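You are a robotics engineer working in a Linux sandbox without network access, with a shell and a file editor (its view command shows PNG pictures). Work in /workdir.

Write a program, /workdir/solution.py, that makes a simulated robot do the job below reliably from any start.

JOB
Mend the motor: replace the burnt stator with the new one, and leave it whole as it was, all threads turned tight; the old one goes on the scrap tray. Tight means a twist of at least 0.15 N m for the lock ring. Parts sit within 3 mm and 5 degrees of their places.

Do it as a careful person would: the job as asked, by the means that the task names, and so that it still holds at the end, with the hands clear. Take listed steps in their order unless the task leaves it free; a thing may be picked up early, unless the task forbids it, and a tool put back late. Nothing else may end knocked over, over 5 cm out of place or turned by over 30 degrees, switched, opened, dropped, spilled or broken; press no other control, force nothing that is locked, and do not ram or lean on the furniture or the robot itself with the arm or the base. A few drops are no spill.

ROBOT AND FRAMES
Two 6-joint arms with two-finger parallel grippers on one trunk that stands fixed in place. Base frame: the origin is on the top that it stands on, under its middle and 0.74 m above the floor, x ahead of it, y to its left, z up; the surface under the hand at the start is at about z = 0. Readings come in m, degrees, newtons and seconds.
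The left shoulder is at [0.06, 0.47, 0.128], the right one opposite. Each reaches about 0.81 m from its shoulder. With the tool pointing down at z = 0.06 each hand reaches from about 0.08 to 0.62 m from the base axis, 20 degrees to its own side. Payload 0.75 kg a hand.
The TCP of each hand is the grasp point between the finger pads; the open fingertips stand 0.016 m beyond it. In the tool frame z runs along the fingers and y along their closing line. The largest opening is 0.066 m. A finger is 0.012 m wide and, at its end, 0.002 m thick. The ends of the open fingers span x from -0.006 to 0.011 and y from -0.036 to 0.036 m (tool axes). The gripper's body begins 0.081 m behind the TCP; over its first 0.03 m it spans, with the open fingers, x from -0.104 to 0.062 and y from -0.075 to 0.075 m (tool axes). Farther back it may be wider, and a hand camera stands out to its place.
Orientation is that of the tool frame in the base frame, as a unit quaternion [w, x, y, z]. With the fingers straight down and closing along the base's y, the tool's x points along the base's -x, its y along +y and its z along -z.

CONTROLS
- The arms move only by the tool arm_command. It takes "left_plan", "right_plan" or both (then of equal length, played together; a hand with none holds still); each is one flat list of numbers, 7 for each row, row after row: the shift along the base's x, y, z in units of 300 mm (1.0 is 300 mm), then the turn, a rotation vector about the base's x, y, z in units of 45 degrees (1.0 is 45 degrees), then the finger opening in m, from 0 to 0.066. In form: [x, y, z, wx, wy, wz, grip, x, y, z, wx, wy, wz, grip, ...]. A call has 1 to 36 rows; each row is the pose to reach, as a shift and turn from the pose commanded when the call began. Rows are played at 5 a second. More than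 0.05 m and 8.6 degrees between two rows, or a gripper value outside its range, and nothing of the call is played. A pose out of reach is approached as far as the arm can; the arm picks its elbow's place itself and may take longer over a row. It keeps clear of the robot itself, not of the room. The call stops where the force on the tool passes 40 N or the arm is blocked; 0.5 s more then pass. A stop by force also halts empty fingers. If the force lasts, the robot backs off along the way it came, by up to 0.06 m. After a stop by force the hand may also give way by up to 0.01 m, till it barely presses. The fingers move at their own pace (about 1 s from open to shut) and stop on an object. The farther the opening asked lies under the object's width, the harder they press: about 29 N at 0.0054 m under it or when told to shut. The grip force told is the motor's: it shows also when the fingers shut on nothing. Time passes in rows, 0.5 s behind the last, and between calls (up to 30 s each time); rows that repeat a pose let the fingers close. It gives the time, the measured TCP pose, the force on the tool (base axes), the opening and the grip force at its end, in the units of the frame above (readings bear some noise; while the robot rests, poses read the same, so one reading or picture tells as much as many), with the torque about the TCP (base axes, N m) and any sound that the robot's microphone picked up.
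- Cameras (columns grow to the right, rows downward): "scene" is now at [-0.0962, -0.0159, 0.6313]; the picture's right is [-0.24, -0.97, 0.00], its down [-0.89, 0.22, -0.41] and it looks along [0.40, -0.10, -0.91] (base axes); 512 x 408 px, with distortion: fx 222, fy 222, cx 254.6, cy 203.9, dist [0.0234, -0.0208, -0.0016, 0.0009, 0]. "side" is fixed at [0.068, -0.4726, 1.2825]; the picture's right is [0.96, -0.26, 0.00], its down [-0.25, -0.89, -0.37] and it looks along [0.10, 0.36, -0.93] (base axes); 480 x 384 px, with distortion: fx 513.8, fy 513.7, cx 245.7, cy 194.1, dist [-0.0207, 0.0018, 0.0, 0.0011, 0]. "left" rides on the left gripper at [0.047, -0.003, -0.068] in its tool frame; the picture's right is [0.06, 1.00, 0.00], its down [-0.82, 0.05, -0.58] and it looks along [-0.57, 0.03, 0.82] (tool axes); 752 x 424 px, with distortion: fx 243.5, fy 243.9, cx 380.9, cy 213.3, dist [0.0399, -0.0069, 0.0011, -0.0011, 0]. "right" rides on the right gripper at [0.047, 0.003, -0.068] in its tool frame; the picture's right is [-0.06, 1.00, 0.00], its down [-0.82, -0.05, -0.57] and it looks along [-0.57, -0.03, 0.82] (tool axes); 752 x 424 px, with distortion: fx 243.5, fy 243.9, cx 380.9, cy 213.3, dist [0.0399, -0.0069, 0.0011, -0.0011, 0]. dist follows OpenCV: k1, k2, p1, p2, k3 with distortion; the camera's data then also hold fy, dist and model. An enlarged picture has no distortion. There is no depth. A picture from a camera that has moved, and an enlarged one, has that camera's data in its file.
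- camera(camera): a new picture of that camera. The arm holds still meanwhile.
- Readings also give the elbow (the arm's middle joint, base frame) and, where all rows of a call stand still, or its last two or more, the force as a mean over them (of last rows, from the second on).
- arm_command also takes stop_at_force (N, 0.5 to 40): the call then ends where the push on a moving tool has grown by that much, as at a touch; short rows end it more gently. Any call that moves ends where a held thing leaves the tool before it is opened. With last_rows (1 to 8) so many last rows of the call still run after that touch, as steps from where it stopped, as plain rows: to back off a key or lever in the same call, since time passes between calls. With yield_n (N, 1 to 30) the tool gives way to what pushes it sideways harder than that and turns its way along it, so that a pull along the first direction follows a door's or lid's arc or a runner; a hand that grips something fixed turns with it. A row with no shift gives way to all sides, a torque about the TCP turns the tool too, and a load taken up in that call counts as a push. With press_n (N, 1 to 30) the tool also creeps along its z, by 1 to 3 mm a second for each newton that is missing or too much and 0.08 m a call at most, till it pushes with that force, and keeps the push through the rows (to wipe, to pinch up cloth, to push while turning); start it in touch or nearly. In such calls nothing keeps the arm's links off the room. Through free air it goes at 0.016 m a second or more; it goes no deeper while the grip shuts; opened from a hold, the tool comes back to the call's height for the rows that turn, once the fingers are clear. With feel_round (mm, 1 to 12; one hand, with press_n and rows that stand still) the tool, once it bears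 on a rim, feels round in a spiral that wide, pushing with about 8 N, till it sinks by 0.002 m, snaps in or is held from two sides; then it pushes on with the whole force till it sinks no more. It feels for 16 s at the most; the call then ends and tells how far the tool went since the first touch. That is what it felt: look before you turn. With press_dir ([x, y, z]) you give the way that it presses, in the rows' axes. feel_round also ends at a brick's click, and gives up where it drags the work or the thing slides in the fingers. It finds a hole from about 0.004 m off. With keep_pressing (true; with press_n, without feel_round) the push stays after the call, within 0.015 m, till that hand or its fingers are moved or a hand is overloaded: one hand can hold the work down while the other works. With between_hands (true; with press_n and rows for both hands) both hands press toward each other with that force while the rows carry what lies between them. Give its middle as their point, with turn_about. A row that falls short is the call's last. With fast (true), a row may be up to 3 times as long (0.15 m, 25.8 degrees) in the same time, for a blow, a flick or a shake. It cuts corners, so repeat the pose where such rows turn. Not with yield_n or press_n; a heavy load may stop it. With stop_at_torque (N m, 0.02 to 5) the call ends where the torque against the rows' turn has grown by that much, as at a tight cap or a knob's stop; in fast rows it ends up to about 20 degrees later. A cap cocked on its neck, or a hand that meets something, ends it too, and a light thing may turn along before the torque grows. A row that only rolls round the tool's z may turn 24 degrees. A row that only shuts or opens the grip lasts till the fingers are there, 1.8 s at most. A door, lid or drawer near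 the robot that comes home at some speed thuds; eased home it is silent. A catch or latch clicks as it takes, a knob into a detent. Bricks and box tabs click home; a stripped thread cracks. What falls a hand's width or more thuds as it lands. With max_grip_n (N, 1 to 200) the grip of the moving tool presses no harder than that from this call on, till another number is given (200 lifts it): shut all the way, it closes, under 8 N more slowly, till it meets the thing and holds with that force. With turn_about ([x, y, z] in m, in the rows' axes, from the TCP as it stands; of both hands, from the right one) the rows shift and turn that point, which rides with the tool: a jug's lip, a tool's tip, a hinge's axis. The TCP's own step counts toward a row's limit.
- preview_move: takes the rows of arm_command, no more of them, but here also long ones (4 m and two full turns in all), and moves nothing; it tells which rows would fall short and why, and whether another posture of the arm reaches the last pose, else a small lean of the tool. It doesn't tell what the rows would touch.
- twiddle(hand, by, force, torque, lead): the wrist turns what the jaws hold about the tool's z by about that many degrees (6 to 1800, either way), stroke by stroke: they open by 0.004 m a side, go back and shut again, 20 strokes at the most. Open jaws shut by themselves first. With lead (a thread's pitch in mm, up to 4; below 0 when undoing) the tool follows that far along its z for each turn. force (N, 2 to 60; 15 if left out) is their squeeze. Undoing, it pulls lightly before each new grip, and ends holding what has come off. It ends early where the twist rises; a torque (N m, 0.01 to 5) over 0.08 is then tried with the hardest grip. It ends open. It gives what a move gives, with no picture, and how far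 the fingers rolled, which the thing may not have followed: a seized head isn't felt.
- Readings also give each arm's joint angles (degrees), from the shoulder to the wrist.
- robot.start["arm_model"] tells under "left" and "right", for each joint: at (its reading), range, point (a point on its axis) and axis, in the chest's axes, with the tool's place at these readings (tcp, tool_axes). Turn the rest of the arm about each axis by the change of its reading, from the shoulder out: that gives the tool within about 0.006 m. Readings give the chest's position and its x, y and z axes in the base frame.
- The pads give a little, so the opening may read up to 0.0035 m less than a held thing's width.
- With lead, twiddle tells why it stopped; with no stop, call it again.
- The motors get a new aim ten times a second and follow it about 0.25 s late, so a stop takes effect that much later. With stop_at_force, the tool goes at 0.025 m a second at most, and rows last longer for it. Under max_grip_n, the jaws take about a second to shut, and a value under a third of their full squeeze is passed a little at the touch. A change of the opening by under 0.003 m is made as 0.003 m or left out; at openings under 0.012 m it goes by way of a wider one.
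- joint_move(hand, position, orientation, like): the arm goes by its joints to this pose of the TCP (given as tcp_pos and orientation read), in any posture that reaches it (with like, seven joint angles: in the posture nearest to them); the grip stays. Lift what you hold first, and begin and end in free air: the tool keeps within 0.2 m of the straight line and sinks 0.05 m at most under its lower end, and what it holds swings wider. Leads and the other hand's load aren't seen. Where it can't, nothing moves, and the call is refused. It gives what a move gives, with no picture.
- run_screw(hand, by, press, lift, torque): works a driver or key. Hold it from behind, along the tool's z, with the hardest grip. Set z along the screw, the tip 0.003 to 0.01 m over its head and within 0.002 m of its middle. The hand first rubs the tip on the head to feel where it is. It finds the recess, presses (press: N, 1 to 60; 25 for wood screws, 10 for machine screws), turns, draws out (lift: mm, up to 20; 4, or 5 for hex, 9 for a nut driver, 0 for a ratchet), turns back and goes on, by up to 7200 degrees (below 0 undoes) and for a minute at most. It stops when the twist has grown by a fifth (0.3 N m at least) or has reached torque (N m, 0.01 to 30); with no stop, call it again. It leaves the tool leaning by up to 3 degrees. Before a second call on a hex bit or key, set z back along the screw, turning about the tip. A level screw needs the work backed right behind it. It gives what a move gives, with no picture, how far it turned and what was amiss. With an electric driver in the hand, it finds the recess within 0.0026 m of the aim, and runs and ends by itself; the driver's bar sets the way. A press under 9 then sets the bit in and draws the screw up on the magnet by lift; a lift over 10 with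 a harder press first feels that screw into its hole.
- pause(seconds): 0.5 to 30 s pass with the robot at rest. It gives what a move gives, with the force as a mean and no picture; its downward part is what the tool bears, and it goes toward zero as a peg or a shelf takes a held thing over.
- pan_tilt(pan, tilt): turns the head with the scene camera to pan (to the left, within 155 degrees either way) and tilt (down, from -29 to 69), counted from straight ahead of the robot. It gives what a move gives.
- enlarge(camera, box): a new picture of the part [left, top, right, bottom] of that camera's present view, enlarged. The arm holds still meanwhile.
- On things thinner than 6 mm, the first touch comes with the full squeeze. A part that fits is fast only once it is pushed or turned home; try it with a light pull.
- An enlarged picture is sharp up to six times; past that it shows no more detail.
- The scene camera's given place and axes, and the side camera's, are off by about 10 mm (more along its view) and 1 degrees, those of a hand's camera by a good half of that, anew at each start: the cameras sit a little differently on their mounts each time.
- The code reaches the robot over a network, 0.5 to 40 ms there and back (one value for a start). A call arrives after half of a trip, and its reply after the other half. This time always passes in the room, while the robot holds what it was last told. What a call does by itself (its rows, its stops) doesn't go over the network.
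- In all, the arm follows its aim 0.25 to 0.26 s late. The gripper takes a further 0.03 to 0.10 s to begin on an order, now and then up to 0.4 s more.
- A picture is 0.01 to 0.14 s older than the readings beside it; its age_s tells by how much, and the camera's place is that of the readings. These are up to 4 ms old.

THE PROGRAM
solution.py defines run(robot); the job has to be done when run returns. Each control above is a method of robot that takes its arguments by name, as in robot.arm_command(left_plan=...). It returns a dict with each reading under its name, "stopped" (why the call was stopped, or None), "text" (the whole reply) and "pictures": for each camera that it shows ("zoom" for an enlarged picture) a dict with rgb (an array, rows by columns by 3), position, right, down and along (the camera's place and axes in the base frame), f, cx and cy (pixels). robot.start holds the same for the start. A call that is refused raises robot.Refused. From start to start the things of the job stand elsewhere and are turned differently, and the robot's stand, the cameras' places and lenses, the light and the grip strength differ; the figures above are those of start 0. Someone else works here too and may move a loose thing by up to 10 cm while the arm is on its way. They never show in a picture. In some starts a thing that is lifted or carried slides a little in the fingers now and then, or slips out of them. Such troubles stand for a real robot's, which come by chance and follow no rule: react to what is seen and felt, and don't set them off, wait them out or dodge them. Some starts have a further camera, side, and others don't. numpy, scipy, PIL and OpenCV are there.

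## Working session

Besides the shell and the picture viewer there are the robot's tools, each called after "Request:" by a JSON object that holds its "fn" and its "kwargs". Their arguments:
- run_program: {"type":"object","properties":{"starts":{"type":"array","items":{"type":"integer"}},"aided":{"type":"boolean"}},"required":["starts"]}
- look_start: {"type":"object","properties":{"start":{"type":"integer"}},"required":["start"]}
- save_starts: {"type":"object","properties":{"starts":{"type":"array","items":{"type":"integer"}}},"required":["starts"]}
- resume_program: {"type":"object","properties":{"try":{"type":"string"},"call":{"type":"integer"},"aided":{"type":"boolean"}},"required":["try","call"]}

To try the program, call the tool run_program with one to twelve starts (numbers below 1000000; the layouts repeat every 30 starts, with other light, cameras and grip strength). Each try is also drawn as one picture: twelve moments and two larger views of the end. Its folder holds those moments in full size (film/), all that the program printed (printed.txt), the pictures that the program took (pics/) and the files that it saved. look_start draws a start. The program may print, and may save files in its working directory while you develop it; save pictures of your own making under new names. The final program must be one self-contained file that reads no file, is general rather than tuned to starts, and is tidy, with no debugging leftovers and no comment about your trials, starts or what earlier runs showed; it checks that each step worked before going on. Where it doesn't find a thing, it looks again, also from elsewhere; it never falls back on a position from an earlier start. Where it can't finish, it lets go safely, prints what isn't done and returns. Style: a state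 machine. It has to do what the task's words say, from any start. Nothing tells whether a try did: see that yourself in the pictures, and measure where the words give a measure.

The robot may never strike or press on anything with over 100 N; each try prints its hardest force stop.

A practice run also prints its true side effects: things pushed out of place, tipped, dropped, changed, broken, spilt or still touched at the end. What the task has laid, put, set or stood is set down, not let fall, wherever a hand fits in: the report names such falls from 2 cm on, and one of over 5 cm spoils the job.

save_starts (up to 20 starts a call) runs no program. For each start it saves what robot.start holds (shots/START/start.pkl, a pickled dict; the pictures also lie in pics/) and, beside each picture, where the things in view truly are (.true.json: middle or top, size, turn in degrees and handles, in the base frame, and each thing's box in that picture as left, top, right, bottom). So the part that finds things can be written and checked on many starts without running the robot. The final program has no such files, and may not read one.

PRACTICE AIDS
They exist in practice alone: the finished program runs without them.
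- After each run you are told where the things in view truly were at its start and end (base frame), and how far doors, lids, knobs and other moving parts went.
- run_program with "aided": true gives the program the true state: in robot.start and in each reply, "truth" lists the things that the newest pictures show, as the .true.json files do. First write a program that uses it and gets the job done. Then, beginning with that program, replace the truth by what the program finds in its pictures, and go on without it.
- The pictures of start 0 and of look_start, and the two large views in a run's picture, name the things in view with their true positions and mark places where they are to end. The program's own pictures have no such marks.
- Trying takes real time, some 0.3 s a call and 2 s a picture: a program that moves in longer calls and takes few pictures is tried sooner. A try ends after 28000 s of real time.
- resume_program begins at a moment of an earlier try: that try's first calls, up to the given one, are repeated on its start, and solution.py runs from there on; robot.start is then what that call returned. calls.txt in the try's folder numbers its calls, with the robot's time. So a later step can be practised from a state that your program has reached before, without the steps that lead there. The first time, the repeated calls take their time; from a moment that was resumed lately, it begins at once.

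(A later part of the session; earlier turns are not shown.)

```bash
cd /workdir; ls; wc -l src/*.py; cat src/a_geom.py src/b_view.py
```

```text
devhelp.py
dv.py
e.py
geo19.pkl
keep.pkl
lib0.py
montage.py
old
pics
play010.pkl
runs
shots
solution.py
src
start0
t_fing.py
t_geo.py
t_geo2.py
t_geo3.py
t_geo4.py
t_keep.py
t_kin.py
t_scene.py
t_servo.py
t_top.py
v
   63 src/a_geom.py
   66 src/b_view.py
  233 src/c_fit.py
   56 src/d_fingers.py
   48 src/e_kin.py
  157 src/f_arm.py
  221 src/g_things.py
  844 total
import cv2
import numpy as np
from scipy import ndimage
from scipy.spatial.transform import Rotation

MM = 0.001
EX, EY, EZ = np.eye(3)


# ---------------------------------------------------------------- geometry

def rot(vector):
    return Rotation.from_rotvec(vector).as_matrix()


def rotvec(matrix):
    return Rotation.from_matrix(matrix[:3, :3]).as_rotvec()


def frame(rotation=None, origin=(0, 0, 0)):
    T = np.eye(4)
    if rotation is not None:
        T[:3, :3] = rotation
    T[:3, 3] = origin
    return T


def shift(x, y, z):
    return frame(None, (x, y, z))


def turn(axis, degrees):
    return frame(rot(np.asarray(axis, float) * np.radians(degrees)))


def inv(T):
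    return frame(T[:3, :3].T, -T[:3, :3].T @ T[:3, 3])


def apply(T, points):
    return np.asarray(points, float) @ T[:3, :3].T + T[:3, 3]


def unit(v):
    return v / (np.linalg.norm(v, axis=-1, keepdims=True) + 1e-12)


def heading(v):
    return np.degrees(np.arctan2(v[1], v[0]))


def toward(degrees):
    return np.array([np.cos(np.radians(degrees)), np.sin(np.radians(degrees)), 0.0])


def wrap(degrees, period=360.0):
    return (degrees + period / 2) % period - period / 2


def lean(T):
    """Angle between a frame's z axis and the vertical, in degrees."""
    return np.degrees(np.arccos(np.clip(T[2, 2], -1, 1)))


# ---------------------------------------------------------------- pictures

class View:
    """A picture with its lens, its camera's nominal place, and colour maps."""

    def __init__(self, picture):
        self.rgb = np.asarray(picture["rgb"], np.float32)[..., :3]
        self.height, self.width = self.rgb.shape[:2]
        self.focal = np.array([picture["f"], picture.get("fy", picture["f"])], float)
        self.centre = np.array([picture["cx"], picture["cy"]], float)
        self.dist = np.array(picture.get("dist", np.zeros(5)), float)
        axes = np.array([picture["right"], picture["down"], picture["along"]], float).T
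        u, _, vt = np.linalg.svd(axes)
        self.pose = frame(u @ vt, picture["position"])
        self.maps = {}

    def project(self, points):
        """Pixels of points given in the camera's frame."""
        points = np.asarray(points, float)
        depth = np.maximum(points[..., 2], 1e-3)
        x, y = np.clip(points[..., 0] / depth, -2.2, 2.2), np.clip(points[..., 1] / depth, -2.2, 2.2)
        k1, k2, p1, p2, k3 = self.dist
        r2 = x * x + y * y
        s2 = np.minimum(r2, 3.5)
        gain = 1 + s2 * (k1 + s2 * (k2 + s2 * k3))
        xd = x * gain + 2 * p1 * x * y + p2 * (r2 + 2 * x * x)
        yd = y * gain + p1 * (r2 + 2 * y * y) + 2 * p2 * x * y
        return np.stack([xd, yd], -1) * self.focal + self.centre

    def rays(self, pixels):
        """Directions, in the camera's frame and of depth 1, through pixels."""
        pixels = np.asarray(pixels, float)
        ray = np.concatenate([(pixels - self.centre) / self.focal, np.ones(pixels.shape[:-1] + (1,))], -1)
        for _ in range(6):
            ray[..., :2] += (pixels - self.project(ray)) / self.focal
        return ray

    def inside(self, pixels, margin=2.0):
        return ((pixels[..., 0] > margin) & (pixels[..., 0] < self.width - 1 - margin)
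                & (pixels[..., 1] > margin) & (pixels[..., 1] < self.height - 1 - margin))

    def map(self, name):
        """How strongly each pixel has a colour, roughly independent of brightness."""
        if name not in self.maps:
            r, g, b = np.moveaxis(cv2.GaussianBlur(self.rgb, (0, 0), 0.7), -1, 0)
            level = (r + g + b) / 3 + 25
            self.maps[name] = {
                "any": lambda: 2 * np.sqrt(np.stack([r, g, b], -1) / 255 + 0.02),
                "yellow": lambda: (np.minimum(r, 1.3 * g) - b) / level,
                "blue": lambda: (b - r) / level - 0.5 * np.sqrt(level / 255),
                "teal": lambda: (np.minimum(g, 1.25 * b) - r) / level,
                "green": lambda: (g - r) / level,
                "orange": lambda: np.minimum(r - g, 1.5 * (g - b)) / level,
                "coil": lambda: (np.minimum(np.maximum(r, g), 1.5 * g) - b) / level,
                "red": lambda: (r - 1.5 * g) / level,
                "dark": lambda: -np.sqrt(np.maximum(np.maximum(r, g), b) / 255) * 1.5,
                "light": lambda: np.sqrt(np.minimum(np.minimum(r, g), b) / 255) * 1.5,
            }[name]().astype(np.float32)
        return self.maps[name]

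    def sample(self, image, pixels):
        flat = np.asarray(pixels, np.float32).reshape(-1, pixels.shape[-2], 2)
        out = cv2.remap(image, flat[..., 0], flat[..., 1], cv2.INTER_LINEAR, borderMode=cv2.BORDER_REPLICATE)
        return out.reshape(pixels.shape[:-1] + image.shape[2:])
```

```bash
cd /workdir; cat src/c_fit.py src/d_fingers.py
```

```text
# ---------------------------------------------------------------- fitting a model's edges to pictures

class Edges:
    """Points on a model's edges: place, direction, the way to the inside, and the inside's colour.

    The colour "any" takes an edge of any colours; "wire" is the middle line of a wire of some radius.
    """

    def __init__(self, points=(), along=(), inward=(), colour="", name=""):
        self.points = np.asarray(points, float).reshape(-1, 3)
        self.along = np.broadcast_to(np.asarray(along, float).reshape(-1, 3), self.points.shape)
        self.inward = np.broadcast_to(np.asarray(inward, float).reshape(-1, 3), self.points.shape)
        self.colour = np.full(len(self.points), colour, "U10")
        self.name = np.full(len(self.points), name, "U12")
        self.radius = np.zeros(len(self.points))

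    def __len__(self):
        return len(self.points)

    def __add__(self, other):
        both = Edges()
        both.__dict__ = {k: np.concatenate([v, other.__dict__[k]]) for k, v in self.__dict__.items()}
        return both

    def __getitem__(self, keep):
        part = Edges()
        part.__dict__ = {k: v[keep] for k, v in self.__dict__.items()}
        return part

    def moved(self, T):
        new = self[:]
        new.points, new.along, new.inward = apply(T, self.points), self.along @ T[:3, :3].T, self.inward @ T[:3, :3].T
        return new

    def seen(self, view, T):
        """Pixels of the points and the picture's normals there, which point to the inside."""
        at = view.project(apply(T, self.points))
        tangent = unit(view.project(apply(T, self.points + 1e-4 * self.along)) - at)
        normal = tangent[:, ::-1] * (1, -1)
        side = ((view.project(apply(T, self.points + 1e-4 * self.inward)) - at) * normal).sum(1)
        return at, normal * np.where(side < 0, -1, 1)[:, None]


def line(a, b, inward, colour, count=10, name=""):
    a, b = np.asarray(a, float), np.asarray(b, float)
    return Edges(a + (np.arange(count)[:, None] + 0.5) / count * (b - a), unit(b - a), inward, colour, name)


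def circle(radius, z, colour, count=36, middle=(0, 0), name="", inward=None):
    angle = (np.arange(count) + 0.5) * 2 * np.pi / count
    out = np.stack([np.cos(angle), np.sin(angle), 0 * angle], 1)
    return Edges(radius * out + (middle[0], middle[1], z), np.cross(EZ, out), -out if inward is None else inward,
                 colour, name)


def wire(edges, radius):
    edges.radius[:] = radius
    return edges


def outline(eye, radius, low, high, colour, count=36, middle=(0, 0), name="", bevel=0.0):
    """The silhouette of an upright cylinder as seen from the eye."""
    foot = np.array([middle[0], middle[1], 0.0])
    off = (eye - foot) * (1, 1, 0)
    edges = Edges()
    for z, sign in ((high, 1), (low, -1)):
        rim = circle(radius - bevel, z - sign * bevel, colour, count, middle, name)
        sight = unit(eye - rim.points)
        normal = unit(np.cross(rim.along, sight))
        normal *= np.sign((normal * (sign * EZ - rim.inward)).sum(1))[:, None]
        faces_eye = (-rim.inward * sight).sum(1) > 0
        rim.points = rim.points + bevel * normal
        edges += rim[faces_eye != ((eye[2] - z) * sign > 0)]
    if np.linalg.norm(off) > 1.05 * radius:
        half = np.degrees(np.arccos(radius / np.linalg.norm(off)))
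        for sign in (1, -1):
            out = toward(heading(off) + sign * half)
            steps = max(2, int(count * (high - low) / (8 * radius)))
            edges += line(foot + radius * out + (low + bevel) * EZ, foot + radius * out + (high - bevel) * EZ,
                          -out, colour, steps, name)
    return edges


def behind(eye, points, solids):
    """Which points are hidden from the eye. Solids: (x, y, radius, low, high) or (lowest corner, highest corner)."""
    hidden = np.zeros(len(points), bool)
    way = eye - points
    way[np.abs(way) < 1e-9] = 1e-9
    start = 0.0012 / np.linalg.norm(way, axis=1)
    for solid in solids:
        if len(solid) == 2:
            ends = (np.asarray(solid, float)[:, None] - points) / way
            enter, leave = ends.min(0).max(1), ends.max(0).min(1)
        else:
            x, y, radius, low, high = solid
            ends = (np.array([[low], [high]]) - points[:, 2]) / way[:, 2]
            off = points[:, :2] - (x, y)
            a, b = (way[:, :2] ** 2).sum(1), (off * way[:, :2]).sum(1)
            root = np.sqrt(np.maximum(b * b - a * ((off ** 2).sum(1) - radius ** 2), 0))
            enter, leave = np.maximum(ends.min(0), (-b - root) / a), np.minimum(ends.max(0), (root - b) / a)
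        hidden |= np.minimum(leave, 1) > np.maximum(enter, start) + 1e-6
    return hidden


def profile(view, image, at, normal, offsets):
    """The picture along each point's normal, smoothed a little along the edge."""
    spots, side = at[:, None] + offsets[..., None] * normal[:, None], normal[:, None, ::-1] * (1, -1)
    return sum(view.sample(image, spots + k * side) for k in (-1.5, 0, 1.5)) / 3


def edge_response(view, colour, at, normal, offsets):
    """How much the picture, at offsets along each point's normal, looks like an edge with that colour inside."""
    image = view.map(colour.lstrip("-"))
    change = profile(view, image, at, normal, offsets + 1) - profile(view, image, at, normal, offsets - 1)
    return np.linalg.norm(change, axis=2) if colour == "any" else -change if colour[0] == "-" else change


def find_edges(view, edges, T, reach):
    """For each point: the pixel where the nearest clear edge was found, the normal, and how clear it is."""
    at, normal = edges.seen(view, T)
    offsets = np.arange(-np.ceil(reach), np.ceil(reach) + 0.1, 0.5)
    response, wires = np.zeros((len(edges), len(offsets))), edges.colour == "wire"
    for colour in np.unique(edges.colour[~wires]):
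        these = edges.colour == colour
        response[these] = edge_response(view, colour, at[these], normal[these], offsets)
    if wires.any():
        half = np.maximum(edges.radius * view.focal[0] / apply(T, edges.points)[:, 2], 1.3)[wires, None]
        sides = [edge_response(view, "any", at[wires], normal[wires], offsets + k * half) for k in (-1, 1)]
        response[wires] = np.sqrt(sides[0] * sides[1])
    peak = (response[:, 1:-1] >= response[:, :-2]) & (response[:, 1:-1] > response[:, 2:])
    merit = np.sqrt(np.maximum(response[:, 1:-1], 0)) * peak * np.exp(-0.5 * (offsets[1:-1] / reach) ** 2)
    best = merit.argmax(1) + 1
    clear = np.clip((response[np.arange(len(edges)), best] - 0.03) / 0.07, 0, 1) * (merit.max(1) > 0)
    at = at + offsets[best, None] * normal
    return at + (edge_middle(view, at, normal) * ~wires)[:, None] * normal, normal, clear


def edge_middle(view, at, normal):
    """How far along the normal the raw colour is half way from one side's to the other's."""
    steps = np.arange(-3, 3.1, 0.5)
    colours = profile(view, view.rgb, at, normal, steps)
    change = colours[:, -3:].mean(1) - colours[:, :3].mean(1)
    slope = np.maximum(((colours[:, 2:] - colours[:, :-2]) * change[:, None]).sum(2), 0) ** 2 + 1e-6
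    return (slope * steps[1:-1]).sum(1) / slope.sum(1)


def nudge(T, step):
    return T @ frame(rot(step[3:]), step[:3])


def in_sight(view, edges, T, covered):
    points = apply(T, edges.points)
    pixels = view.project(points)
    keep = view.inside(pixels, 4) & (points[:, 2] > 0.02)
    return edges[keep & ~covered(points) if covered else keep]


class Fit:
    """A model's pose in the camera's frame, with its covariance and the share of its edges that agree."""

    def __init__(self, pose, covariance, names, agree):
        self.pose, self.covariance, self.names, self.agree = pose, covariance, names, agree

    def share(self, *names):
        these = np.isin(self.names, names) if names else np.ones(len(self.names), bool)
        return float(self.agree[these].mean()) if these.sum() >= 6 else 0.0

    def doubt(self, point=(0, 0, 0)):
        """Standard deviation, in the worst direction, of where a point of the model is."""
        J = np.hstack([np.eye(3), np.cross(point, np.eye(3))])
        return float(np.sqrt(np.linalg.eigvalsh(J @ self.covariance @ J.T)[-1]))


def refine(views, model, guess, slack, reaches, covered=None, prior=None):
    """Moves a model (a function of the eye's place) from a guess onto its edges in views from one camera place.

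    slack: how far the prior pose may be off along and about the model's axes (m, degrees).
    reaches: how far to search in each round, as an angle in thousandths of a radian.
    """
    prior, T = guess if prior is None else prior, guess
    stiffness = 1 / np.concatenate([slack[:3], np.radians(slack[3:])]) ** 2
    normal_matrix, names, agree = np.diag(stiffness), np.zeros(0, "U12"), np.zeros(0)
    for reach in reaches:
        edges, found = model(inv(T)[:3, 3]), []
        for view in views:
            part = in_sight(view, edges, T, covered)
            if len(part):
                pixels = float(np.clip(reach * 0.001 * view.focal[0], 2.5, 60))
                found.append((view, part, pixels) + find_edges(view, part, T, pixels))
        if not found:
            break

        def misses(pose):
            return np.concatenate([((view.project(apply(pose, part.points)) - at) * normal).sum(1)
                                   for view, part, _, at, normal, _ in found])

        clear = np.concatenate([item[5] for item in found])
        limit = np.concatenate([np.full(len(item[1]), item[2]) for item in found])
        for narrowing in (1.0, 0.7, 0.5, 0.35):
            miss = misses(T)
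            J = np.stack([(misses(nudge(T, 1e-5 * e)) - miss) / 1e-5 for e in np.eye(6)], 1)
            weight = clear / (1 + (miss / np.maximum(0.5 * limit * narrowing, 0.7)) ** 2) ** 2
            away = inv(prior) @ T
            normal_matrix = J.T @ (J * weight[:, None]) + np.diag(stiffness)
            pull = J.T @ (weight * miss) + stiffness * np.concatenate([away[:3, 3], rotvec(away)])
            T = nudge(T, -np.linalg.solve(normal_matrix, pull))
        names = np.concatenate([item[1].name for item in found])
        agree = (clear > 0.3) & (np.abs(misses(T)) < 1.5)
    return Fit(T, np.linalg.inv(normal_matrix), names, agree)


def best_shift(view, model, T, span, covered=None):
    """Slides a model across the picture by up to span (an angle in radians); gives the best pose and its score."""
    edges = in_sight(view, model(inv(T)[:3, 3]), T, covered)
    if len(edges) < 8:
        return T, 0.0
    at, normal = edges.seen(view, T)
    size = span * view.focal[0]
    shrink = max(1.0, size / 30)
    grid = np.stack(np.meshgrid(*[np.arange(-size, size + 1, shrink)] * 2), -1).reshape(-1, 2)
    score = np.zeros(len(grid))
    for colour in np.unique(edges.colour):
        if colour in ("any", "wire"):
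            continue
        these = edges.colour == colour
        image = cv2.GaussianBlur(view.map(colour.lstrip("-")), (0, 0), shrink) * (-1 if colour[0] == "-" else 1)
        spots, across = at[these] + grid[:, None], 2 * shrink * normal[these]
        score += np.clip(view.sample(image, spots + across) - view.sample(image, spots - across), -0.1, 0.3).sum(1)
    middle = apply(T, edges.points).mean(0)
    target = view.rays(view.project(middle) + grid[score.argmax()]) * middle[2]
    return shift(*(target - middle)) @ T, float(score.max() / len(edges))


# ---------------------------------------------------------------- the fingers (tool frame)

TIP = np.array([0.0025, 0.0, 0.016])
FINGER_BACK = np.array([0.171, 0.403, -0.899])
FINGER_FAR = np.array([-0.337, 0.093, -0.937])


def finger_corners(opening, side):
    flip = np.array([1, side, 1])
    inner = TIP + (0.005, side * opening / 2, 0)
    return inner + (0, side * 0.0016, 0), inner, inner - 0.01 * EX, FINGER_BACK * flip, FINGER_FAR * flip


def finger_edges(opening):
    edges = Edges()
    for side in (-1, 1):
        outer, inner, far, back, down = finger_corners(opening, side)
        edges += line(outer + 0.001 * back, outer + 0.016 * back, -side * EY, "dark", 14, "finger")
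        edges += line(inner, far, side * EY, "dark", 14, "finger")
        edges += line(far + 0.001 * down, far + 0.03 * down, side * EY, "dark", 14, "finger")
    return edges


def finger_cover(tool_in_camera, opening):
    """A test of which points (camera frame) lie behind the fingers."""
    scale, size = 400, 1600
    canvas = np.zeros((size, size), np.uint8)

    def spots(points):
        return np.round(points[..., :2] / np.maximum(points[..., 2:], 1e-3) * scale + size / 2)

    for side in (-1, 1):
        outer, inner, far, back, down = finger_corners(opening - 0.0008, side)
        outer, inner, bulge = outer + 0.0005 * EZ, inner + 0.0005 * EZ, outer + 0.036 * back + 0.002 * EX
        corners = apply(tool_in_camera, [inner, outer, bulge, bulge + side * 0.2 * EY,
                                         far + 0.08 * down + side * 0.3 * EY, far + 0.08 * down, far])
        cv2.fillPoly(canvas, [spots(corners).astype(np.int32)], 1)

    def covered(points):
        index = np.clip(spots(points), 0, size - 1).astype(int)
        return canvas[index[..., 1], index[..., 0]] > 0

    return covered


def find_fingers(views, guess, opening):
    """The tool's frame in its camera's frame."""
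    def model(eye):
        return finger_edges(opening)

    tries = [best_shift(views[0], model, shift(0, 0, depth * MM) @ guess, 0.2) for depth in range(-21, 22, 7)]
    fits = [refine(views, model, pose, [0.02] * 3 + [0.4] * 3, [25, 12, 6, 4], prior=guess)
            for pose, _ in sorted(tries, key=lambda t: -t[1])[:3]]
    return max(fits, key=Fit.share)
```

```bash
cd /workdir; cat src/e_kin.py src/f_arm.py
```

```text
# ---------------------------------------------------------------- an arm's kinematics

class Chain:
    """The six turning joints of an arm, in the base frame; angles in radians."""

    JOINTS = [0, 1, 3, 4, 5, 6]

    def __init__(self, model, chest):
        def rows(key):
            return np.array(model[key], float)[self.JOINTS]

        self.home, self.range = np.radians(rows("at")), np.radians(rows("range"))
        self.points, self.axes = apply(chest, rows("point")), unit(rows("axis")) @ chest[:3, :3].T
        u, _, vt = np.linalg.svd(np.array(model["tool_axes"], float).T)
        self.tool = chest @ frame(u @ vt, model["tcp"])
        self.shoulder = self.points[1]

    def forward(self, joints):
        """The tool's pose, and its shift and turn for a unit turn of each joint."""
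        T, points, axes = np.eye(4), np.zeros((6, 3)), np.zeros((6, 3))
        for i, R in enumerate(rot(self.axes * (joints - self.home)[:, None])):
            points[i], axes[i] = apply(T, self.points[i]), T[:3, :3] @ self.axes[i]
            T = T @ frame(R, self.points[i] - R @ self.points[i])
        T = T @ self.tool
        return T, np.vstack([np.cross(axes, T[:3, 3] - points).T, axes.T])

    def pose(self, joints):
        return self.forward(joints)[0]

    def solve(self, target, joints):
        """Joint angles near the given ones for a pose, and by how far (m) they miss it."""
        joints, scale = np.array(joints, float), np.array([1, 1, 1, 0.2, 0.2, 0.2])
        for _ in range(60):
            T, J = self.forward(joints)
            miss = difference(target, T) * scale
            if np.linalg.norm(miss) < 1e-6:
                break
            J = J * scale[:, None]
            step = np.linalg.solve(J.T @ J + (1e-6 + 0.02 * miss @ miss) * np.eye(6), J.T @ miss)
            joints = np.clip(joints + step / max(1, np.abs(step).max() / 0.4), *self.range.T)
        return joints, float(np.linalg.norm(miss))


def difference(a, b):
    """Shift and turn, in the base frame's axes, that take pose b to pose a."""
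    return np.concatenate([a[:3, 3] - b[:3, 3], rotvec(a[:3, :3] @ b[:3, :3].T)])


# ---------------------------------------------------------------- an arm with its hand and camera

OPEN = 0.066
DOWN = frame(np.diag([-1.0, 1.0, -1.0]))
DEAD_BAND = np.radians([0.45, 1.0, 0.85, 0.35, 0.25, 0.33])


def hand_pose(place, yaw, tilt=0.0):
    """Fingertips' middle at a place, the camera looking toward yaw, the fingers leaning that way by tilt."""
    return shift(*place) @ turn(EZ, yaw) @ turn(EY, -tilt) @ DOWN @ shift(*-TIP)


def yaw_of(tool):
    return heading(tool[:3, 1]) - 90


class Arm:
    """Keeps an estimate of where the hand truly is, and moves it through the joints' friction."""

    def __init__(self, robot, name):
        start = robot.start
        self.robot, self.name = robot, name
        self.chain = Chain(start["arm_model"][name], frame(np.array(start["chest axes"]).T, start["chest position"]))
        self.offsets, self.bias = np.zeros(6), np.eye(4)
        self.slack = np.zeros(6)
        self.grip = OPEN
        self.read(start)
        self.tool_in_camera = inv(View(start["pictures"][name]).pose) @ self.chain.pose(self.joints)

    def read(self, reply):
        w, x, y, z = reply[self.name + "_orientation"]
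        told = frame(Rotation.from_quat([x, y, z, w]).as_matrix(), reply[self.name + "_tcp_pos"])
        joints = np.radians(reply[self.name + "_joint angles"])[Chain.JOINTS]
        T, J = self.chain.forward(joints)
        weight = np.array([5, 5, 5, 0.5, 0.5, 0.5])
        self.joints = joints + np.linalg.lstsq(np.vstack([J * weight[:, None], np.eye(6)]),
                                               np.r_[difference(told, T) * weight, np.zeros(6)], rcond=None)[0]
        self.opening = reply[self.name + "_grip_width"]
        self.force = np.array(reply[self.name + "_ft_force"])
        self.torque = np.array(reply[self.name + "_torque"])
        self.reply = reply
        return reply

    def pose(self):
        return self.bias @ self.chain.pose(self.joints + self.offsets)

    def tip(self):
        return apply(self.pose(), TIP)

    def camera(self):
        return self.pose() @ inv(self.tool_in_camera)

    def bearing(self, place):
        return heading(np.asarray(place) - self.chain.shoulder)

    def anchor(self, true_pose):
        """Takes a measured pose of the tool as the truth, and explains what it can by offsets of the joints."""
        spread = np.radians([1.0, 1.0, 1.0, 2.0, 2.0, 4.0])
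        noise = np.r_[0.008, 0.008, 0.003, np.radians([0.2, 0.2, 1.0])]
        for _ in range(3):
            T, J = self.chain.forward(self.joints + self.offsets)
            A = np.vstack([J / noise[:, None], np.diag(1 / spread)])
            self.offsets = self.offsets + np.linalg.lstsq(
                A, np.r_[difference(true_pose, T) / noise, -self.offsets / spread], rcond=None)[0]
        self.bias = true_pose @ inv(self.chain.pose(self.joints + self.offsets))

    def solve(self, target, joints):
        joints, miss = self.chain.solve(inv(self.bias) @ target, joints + self.offsets)
        return joints - self.offsets, miss

    def path(self, target, step, turn_step):
        """Joint angles along a straight move, with the wrist rolling the way round that its range allows."""
        start = self.pose()
        yaws = [self.bearing(T[:3, 3]) + wrap(yaw_of(T) - self.bearing(T[:3, 3])) for T in (start, target)]
        leans = [rotvec(turn(EZ, -yaw) @ T @ inv(DOWN)) for yaw, T in zip(yaws, (start, target))]
        angle = np.hypot(yaws[1] - yaws[0], np.degrees(np.linalg.norm(leans[1] - leans[0])))
        count = int(np.ceil(max(np.linalg.norm(target[:3, 3] - start[:3, 3]) / step, angle / turn_step, 1e-3)))
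        way = [self.joints]
        for s in np.arange(1, count + 1) / count:
            T = turn(EZ, (1 - s) * yaws[0] + s * yaws[1]) @ frame(rot((1 - s) * leans[0] + s * leans[1])) @ DOWN
            T[:3, 3] = (1 - s) * start[:3, 3] + s * target[:3, 3]
            way.append(self.solve(T, way[-1])[0])
        return way[1:]

    def play(self, way, **options):
        """Sends joint angles as rows, each led by what is left of the joint's dead band."""
        before, slack, last, lead = self.joints, self.slack.copy(), self.joints, np.zeros(6)
        origin, rows = self.chain.pose(before), []
        for joints in way:
            step = joints - last
            wanted = np.clip(step / np.radians(0.06), -1, 1) * 0.42 * DEAD_BAND
            take_up = np.where((wanted - slack) * step > 0, wanted - slack, 0.0) * (np.abs(step) > np.radians(0.02))
            slack, lead, last = slack + take_up, lead + take_up, joints
            move = difference(self.chain.pose(joints + lead), origin)
            rows += [*(move[:3] / 0.3), *(np.degrees(move[3:]) / 45), self.grip]
        self.read(self.robot.arm_command(**{self.name + "_plan": [float(x) for x in rows]}, **options))
        self.slack = np.clip(slack + last - self.joints, -0.5 * DEAD_BAND, 0.5 * DEAD_BAND)
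        return self.reply

    def move(self, target, step=0.03, turn_step=7.0, **options):
        """A straight move. Returns why it was stopped, or None."""
        way = self.path(target, step, turn_step)
        size = int(np.ceil(len(way) / np.ceil(len(way) / 20)))
        for first in range(0, len(way), size):
            if self.play(way[first:first + size], **options)["stopped"]:
                return self.reply["stopped"]
        return None

    def miss(self, target, point=TIP):
        now = self.pose()
        return np.r_[apply(target, point) - apply(now, point), difference(target, now)[3:]]

    def settle(self, target, point=TIP, within=0.0006, degrees=0.7, height=2.0, tries=10):
        """Brings a point that rides with the tool to its target; the wrist trims what the big joints can't."""
        weight = np.r_[1 / within, 1 / within, 1 / (height * within), [1 / np.radians(degrees)] * 3]
        for _ in range(tries):
            miss = self.miss(target, point)
            if max(np.linalg.norm(part) for part in np.split(miss * weight, [2, 3])) < 1:
                return True
            T, J = self.chain.forward(self.joints + self.offsets)
            J[:3] += np.cross(J[3:].T, T[:3, :3] @ point).T
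            A, b = J * weight[:, None], miss * weight
            best = None
            for held in range(8):
                free = np.array([not held & 1, not held & 2, not held & 4, True, True, True])
                step = np.zeros(6)
                step[free] = np.linalg.solve(A[:, free].T @ A[:, free] + 2e3 * np.eye(free.sum()), A[:, free].T @ b)
                cost = np.sum((A @ step - b) ** 2) + 0.25 * free.sum()
                if best is None or cost < best[0]:
                    best = cost, step
            size = max(np.linalg.norm(J[:3] @ best[1]) / 0.025, np.linalg.norm(J[3:] @ best[1]) / np.radians(5), 1)
            if self.play([self.joints + best[1] / size])["stopped"]:
                return False
        return False

    def set_grip(self, opening, **options):
        self.grip = opening
        return self.play([self.joints] * 2, **options)

    def look(self, box=None):
        if box is None:
            return View(self.robot.camera(camera=self.name)["pictures"][self.name])
        return View(self.robot.enlarge(camera=self.name, box=[int(b) for b in box])["pictures"]["zoom"])

    def cover(self):
        return finger_cover(self.tool_in_camera, self.opening)


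def box_round(view, points, margin=1.15):
    """The box of the picture's shape that holds these points (camera frame), for enlarging up to six times."""
    pixels, size = view.project(points), np.array([view.width, view.height], float)
    low, high = pixels.min(0), pixels.max(0)
    extent = size * np.clip(((high - low) * margin / size).max(), 1 / 6, 1)
    corner = np.clip((low + high - extent) / 2, 0, size - extent)
    return np.round(np.r_[corner, corner + extent])
```

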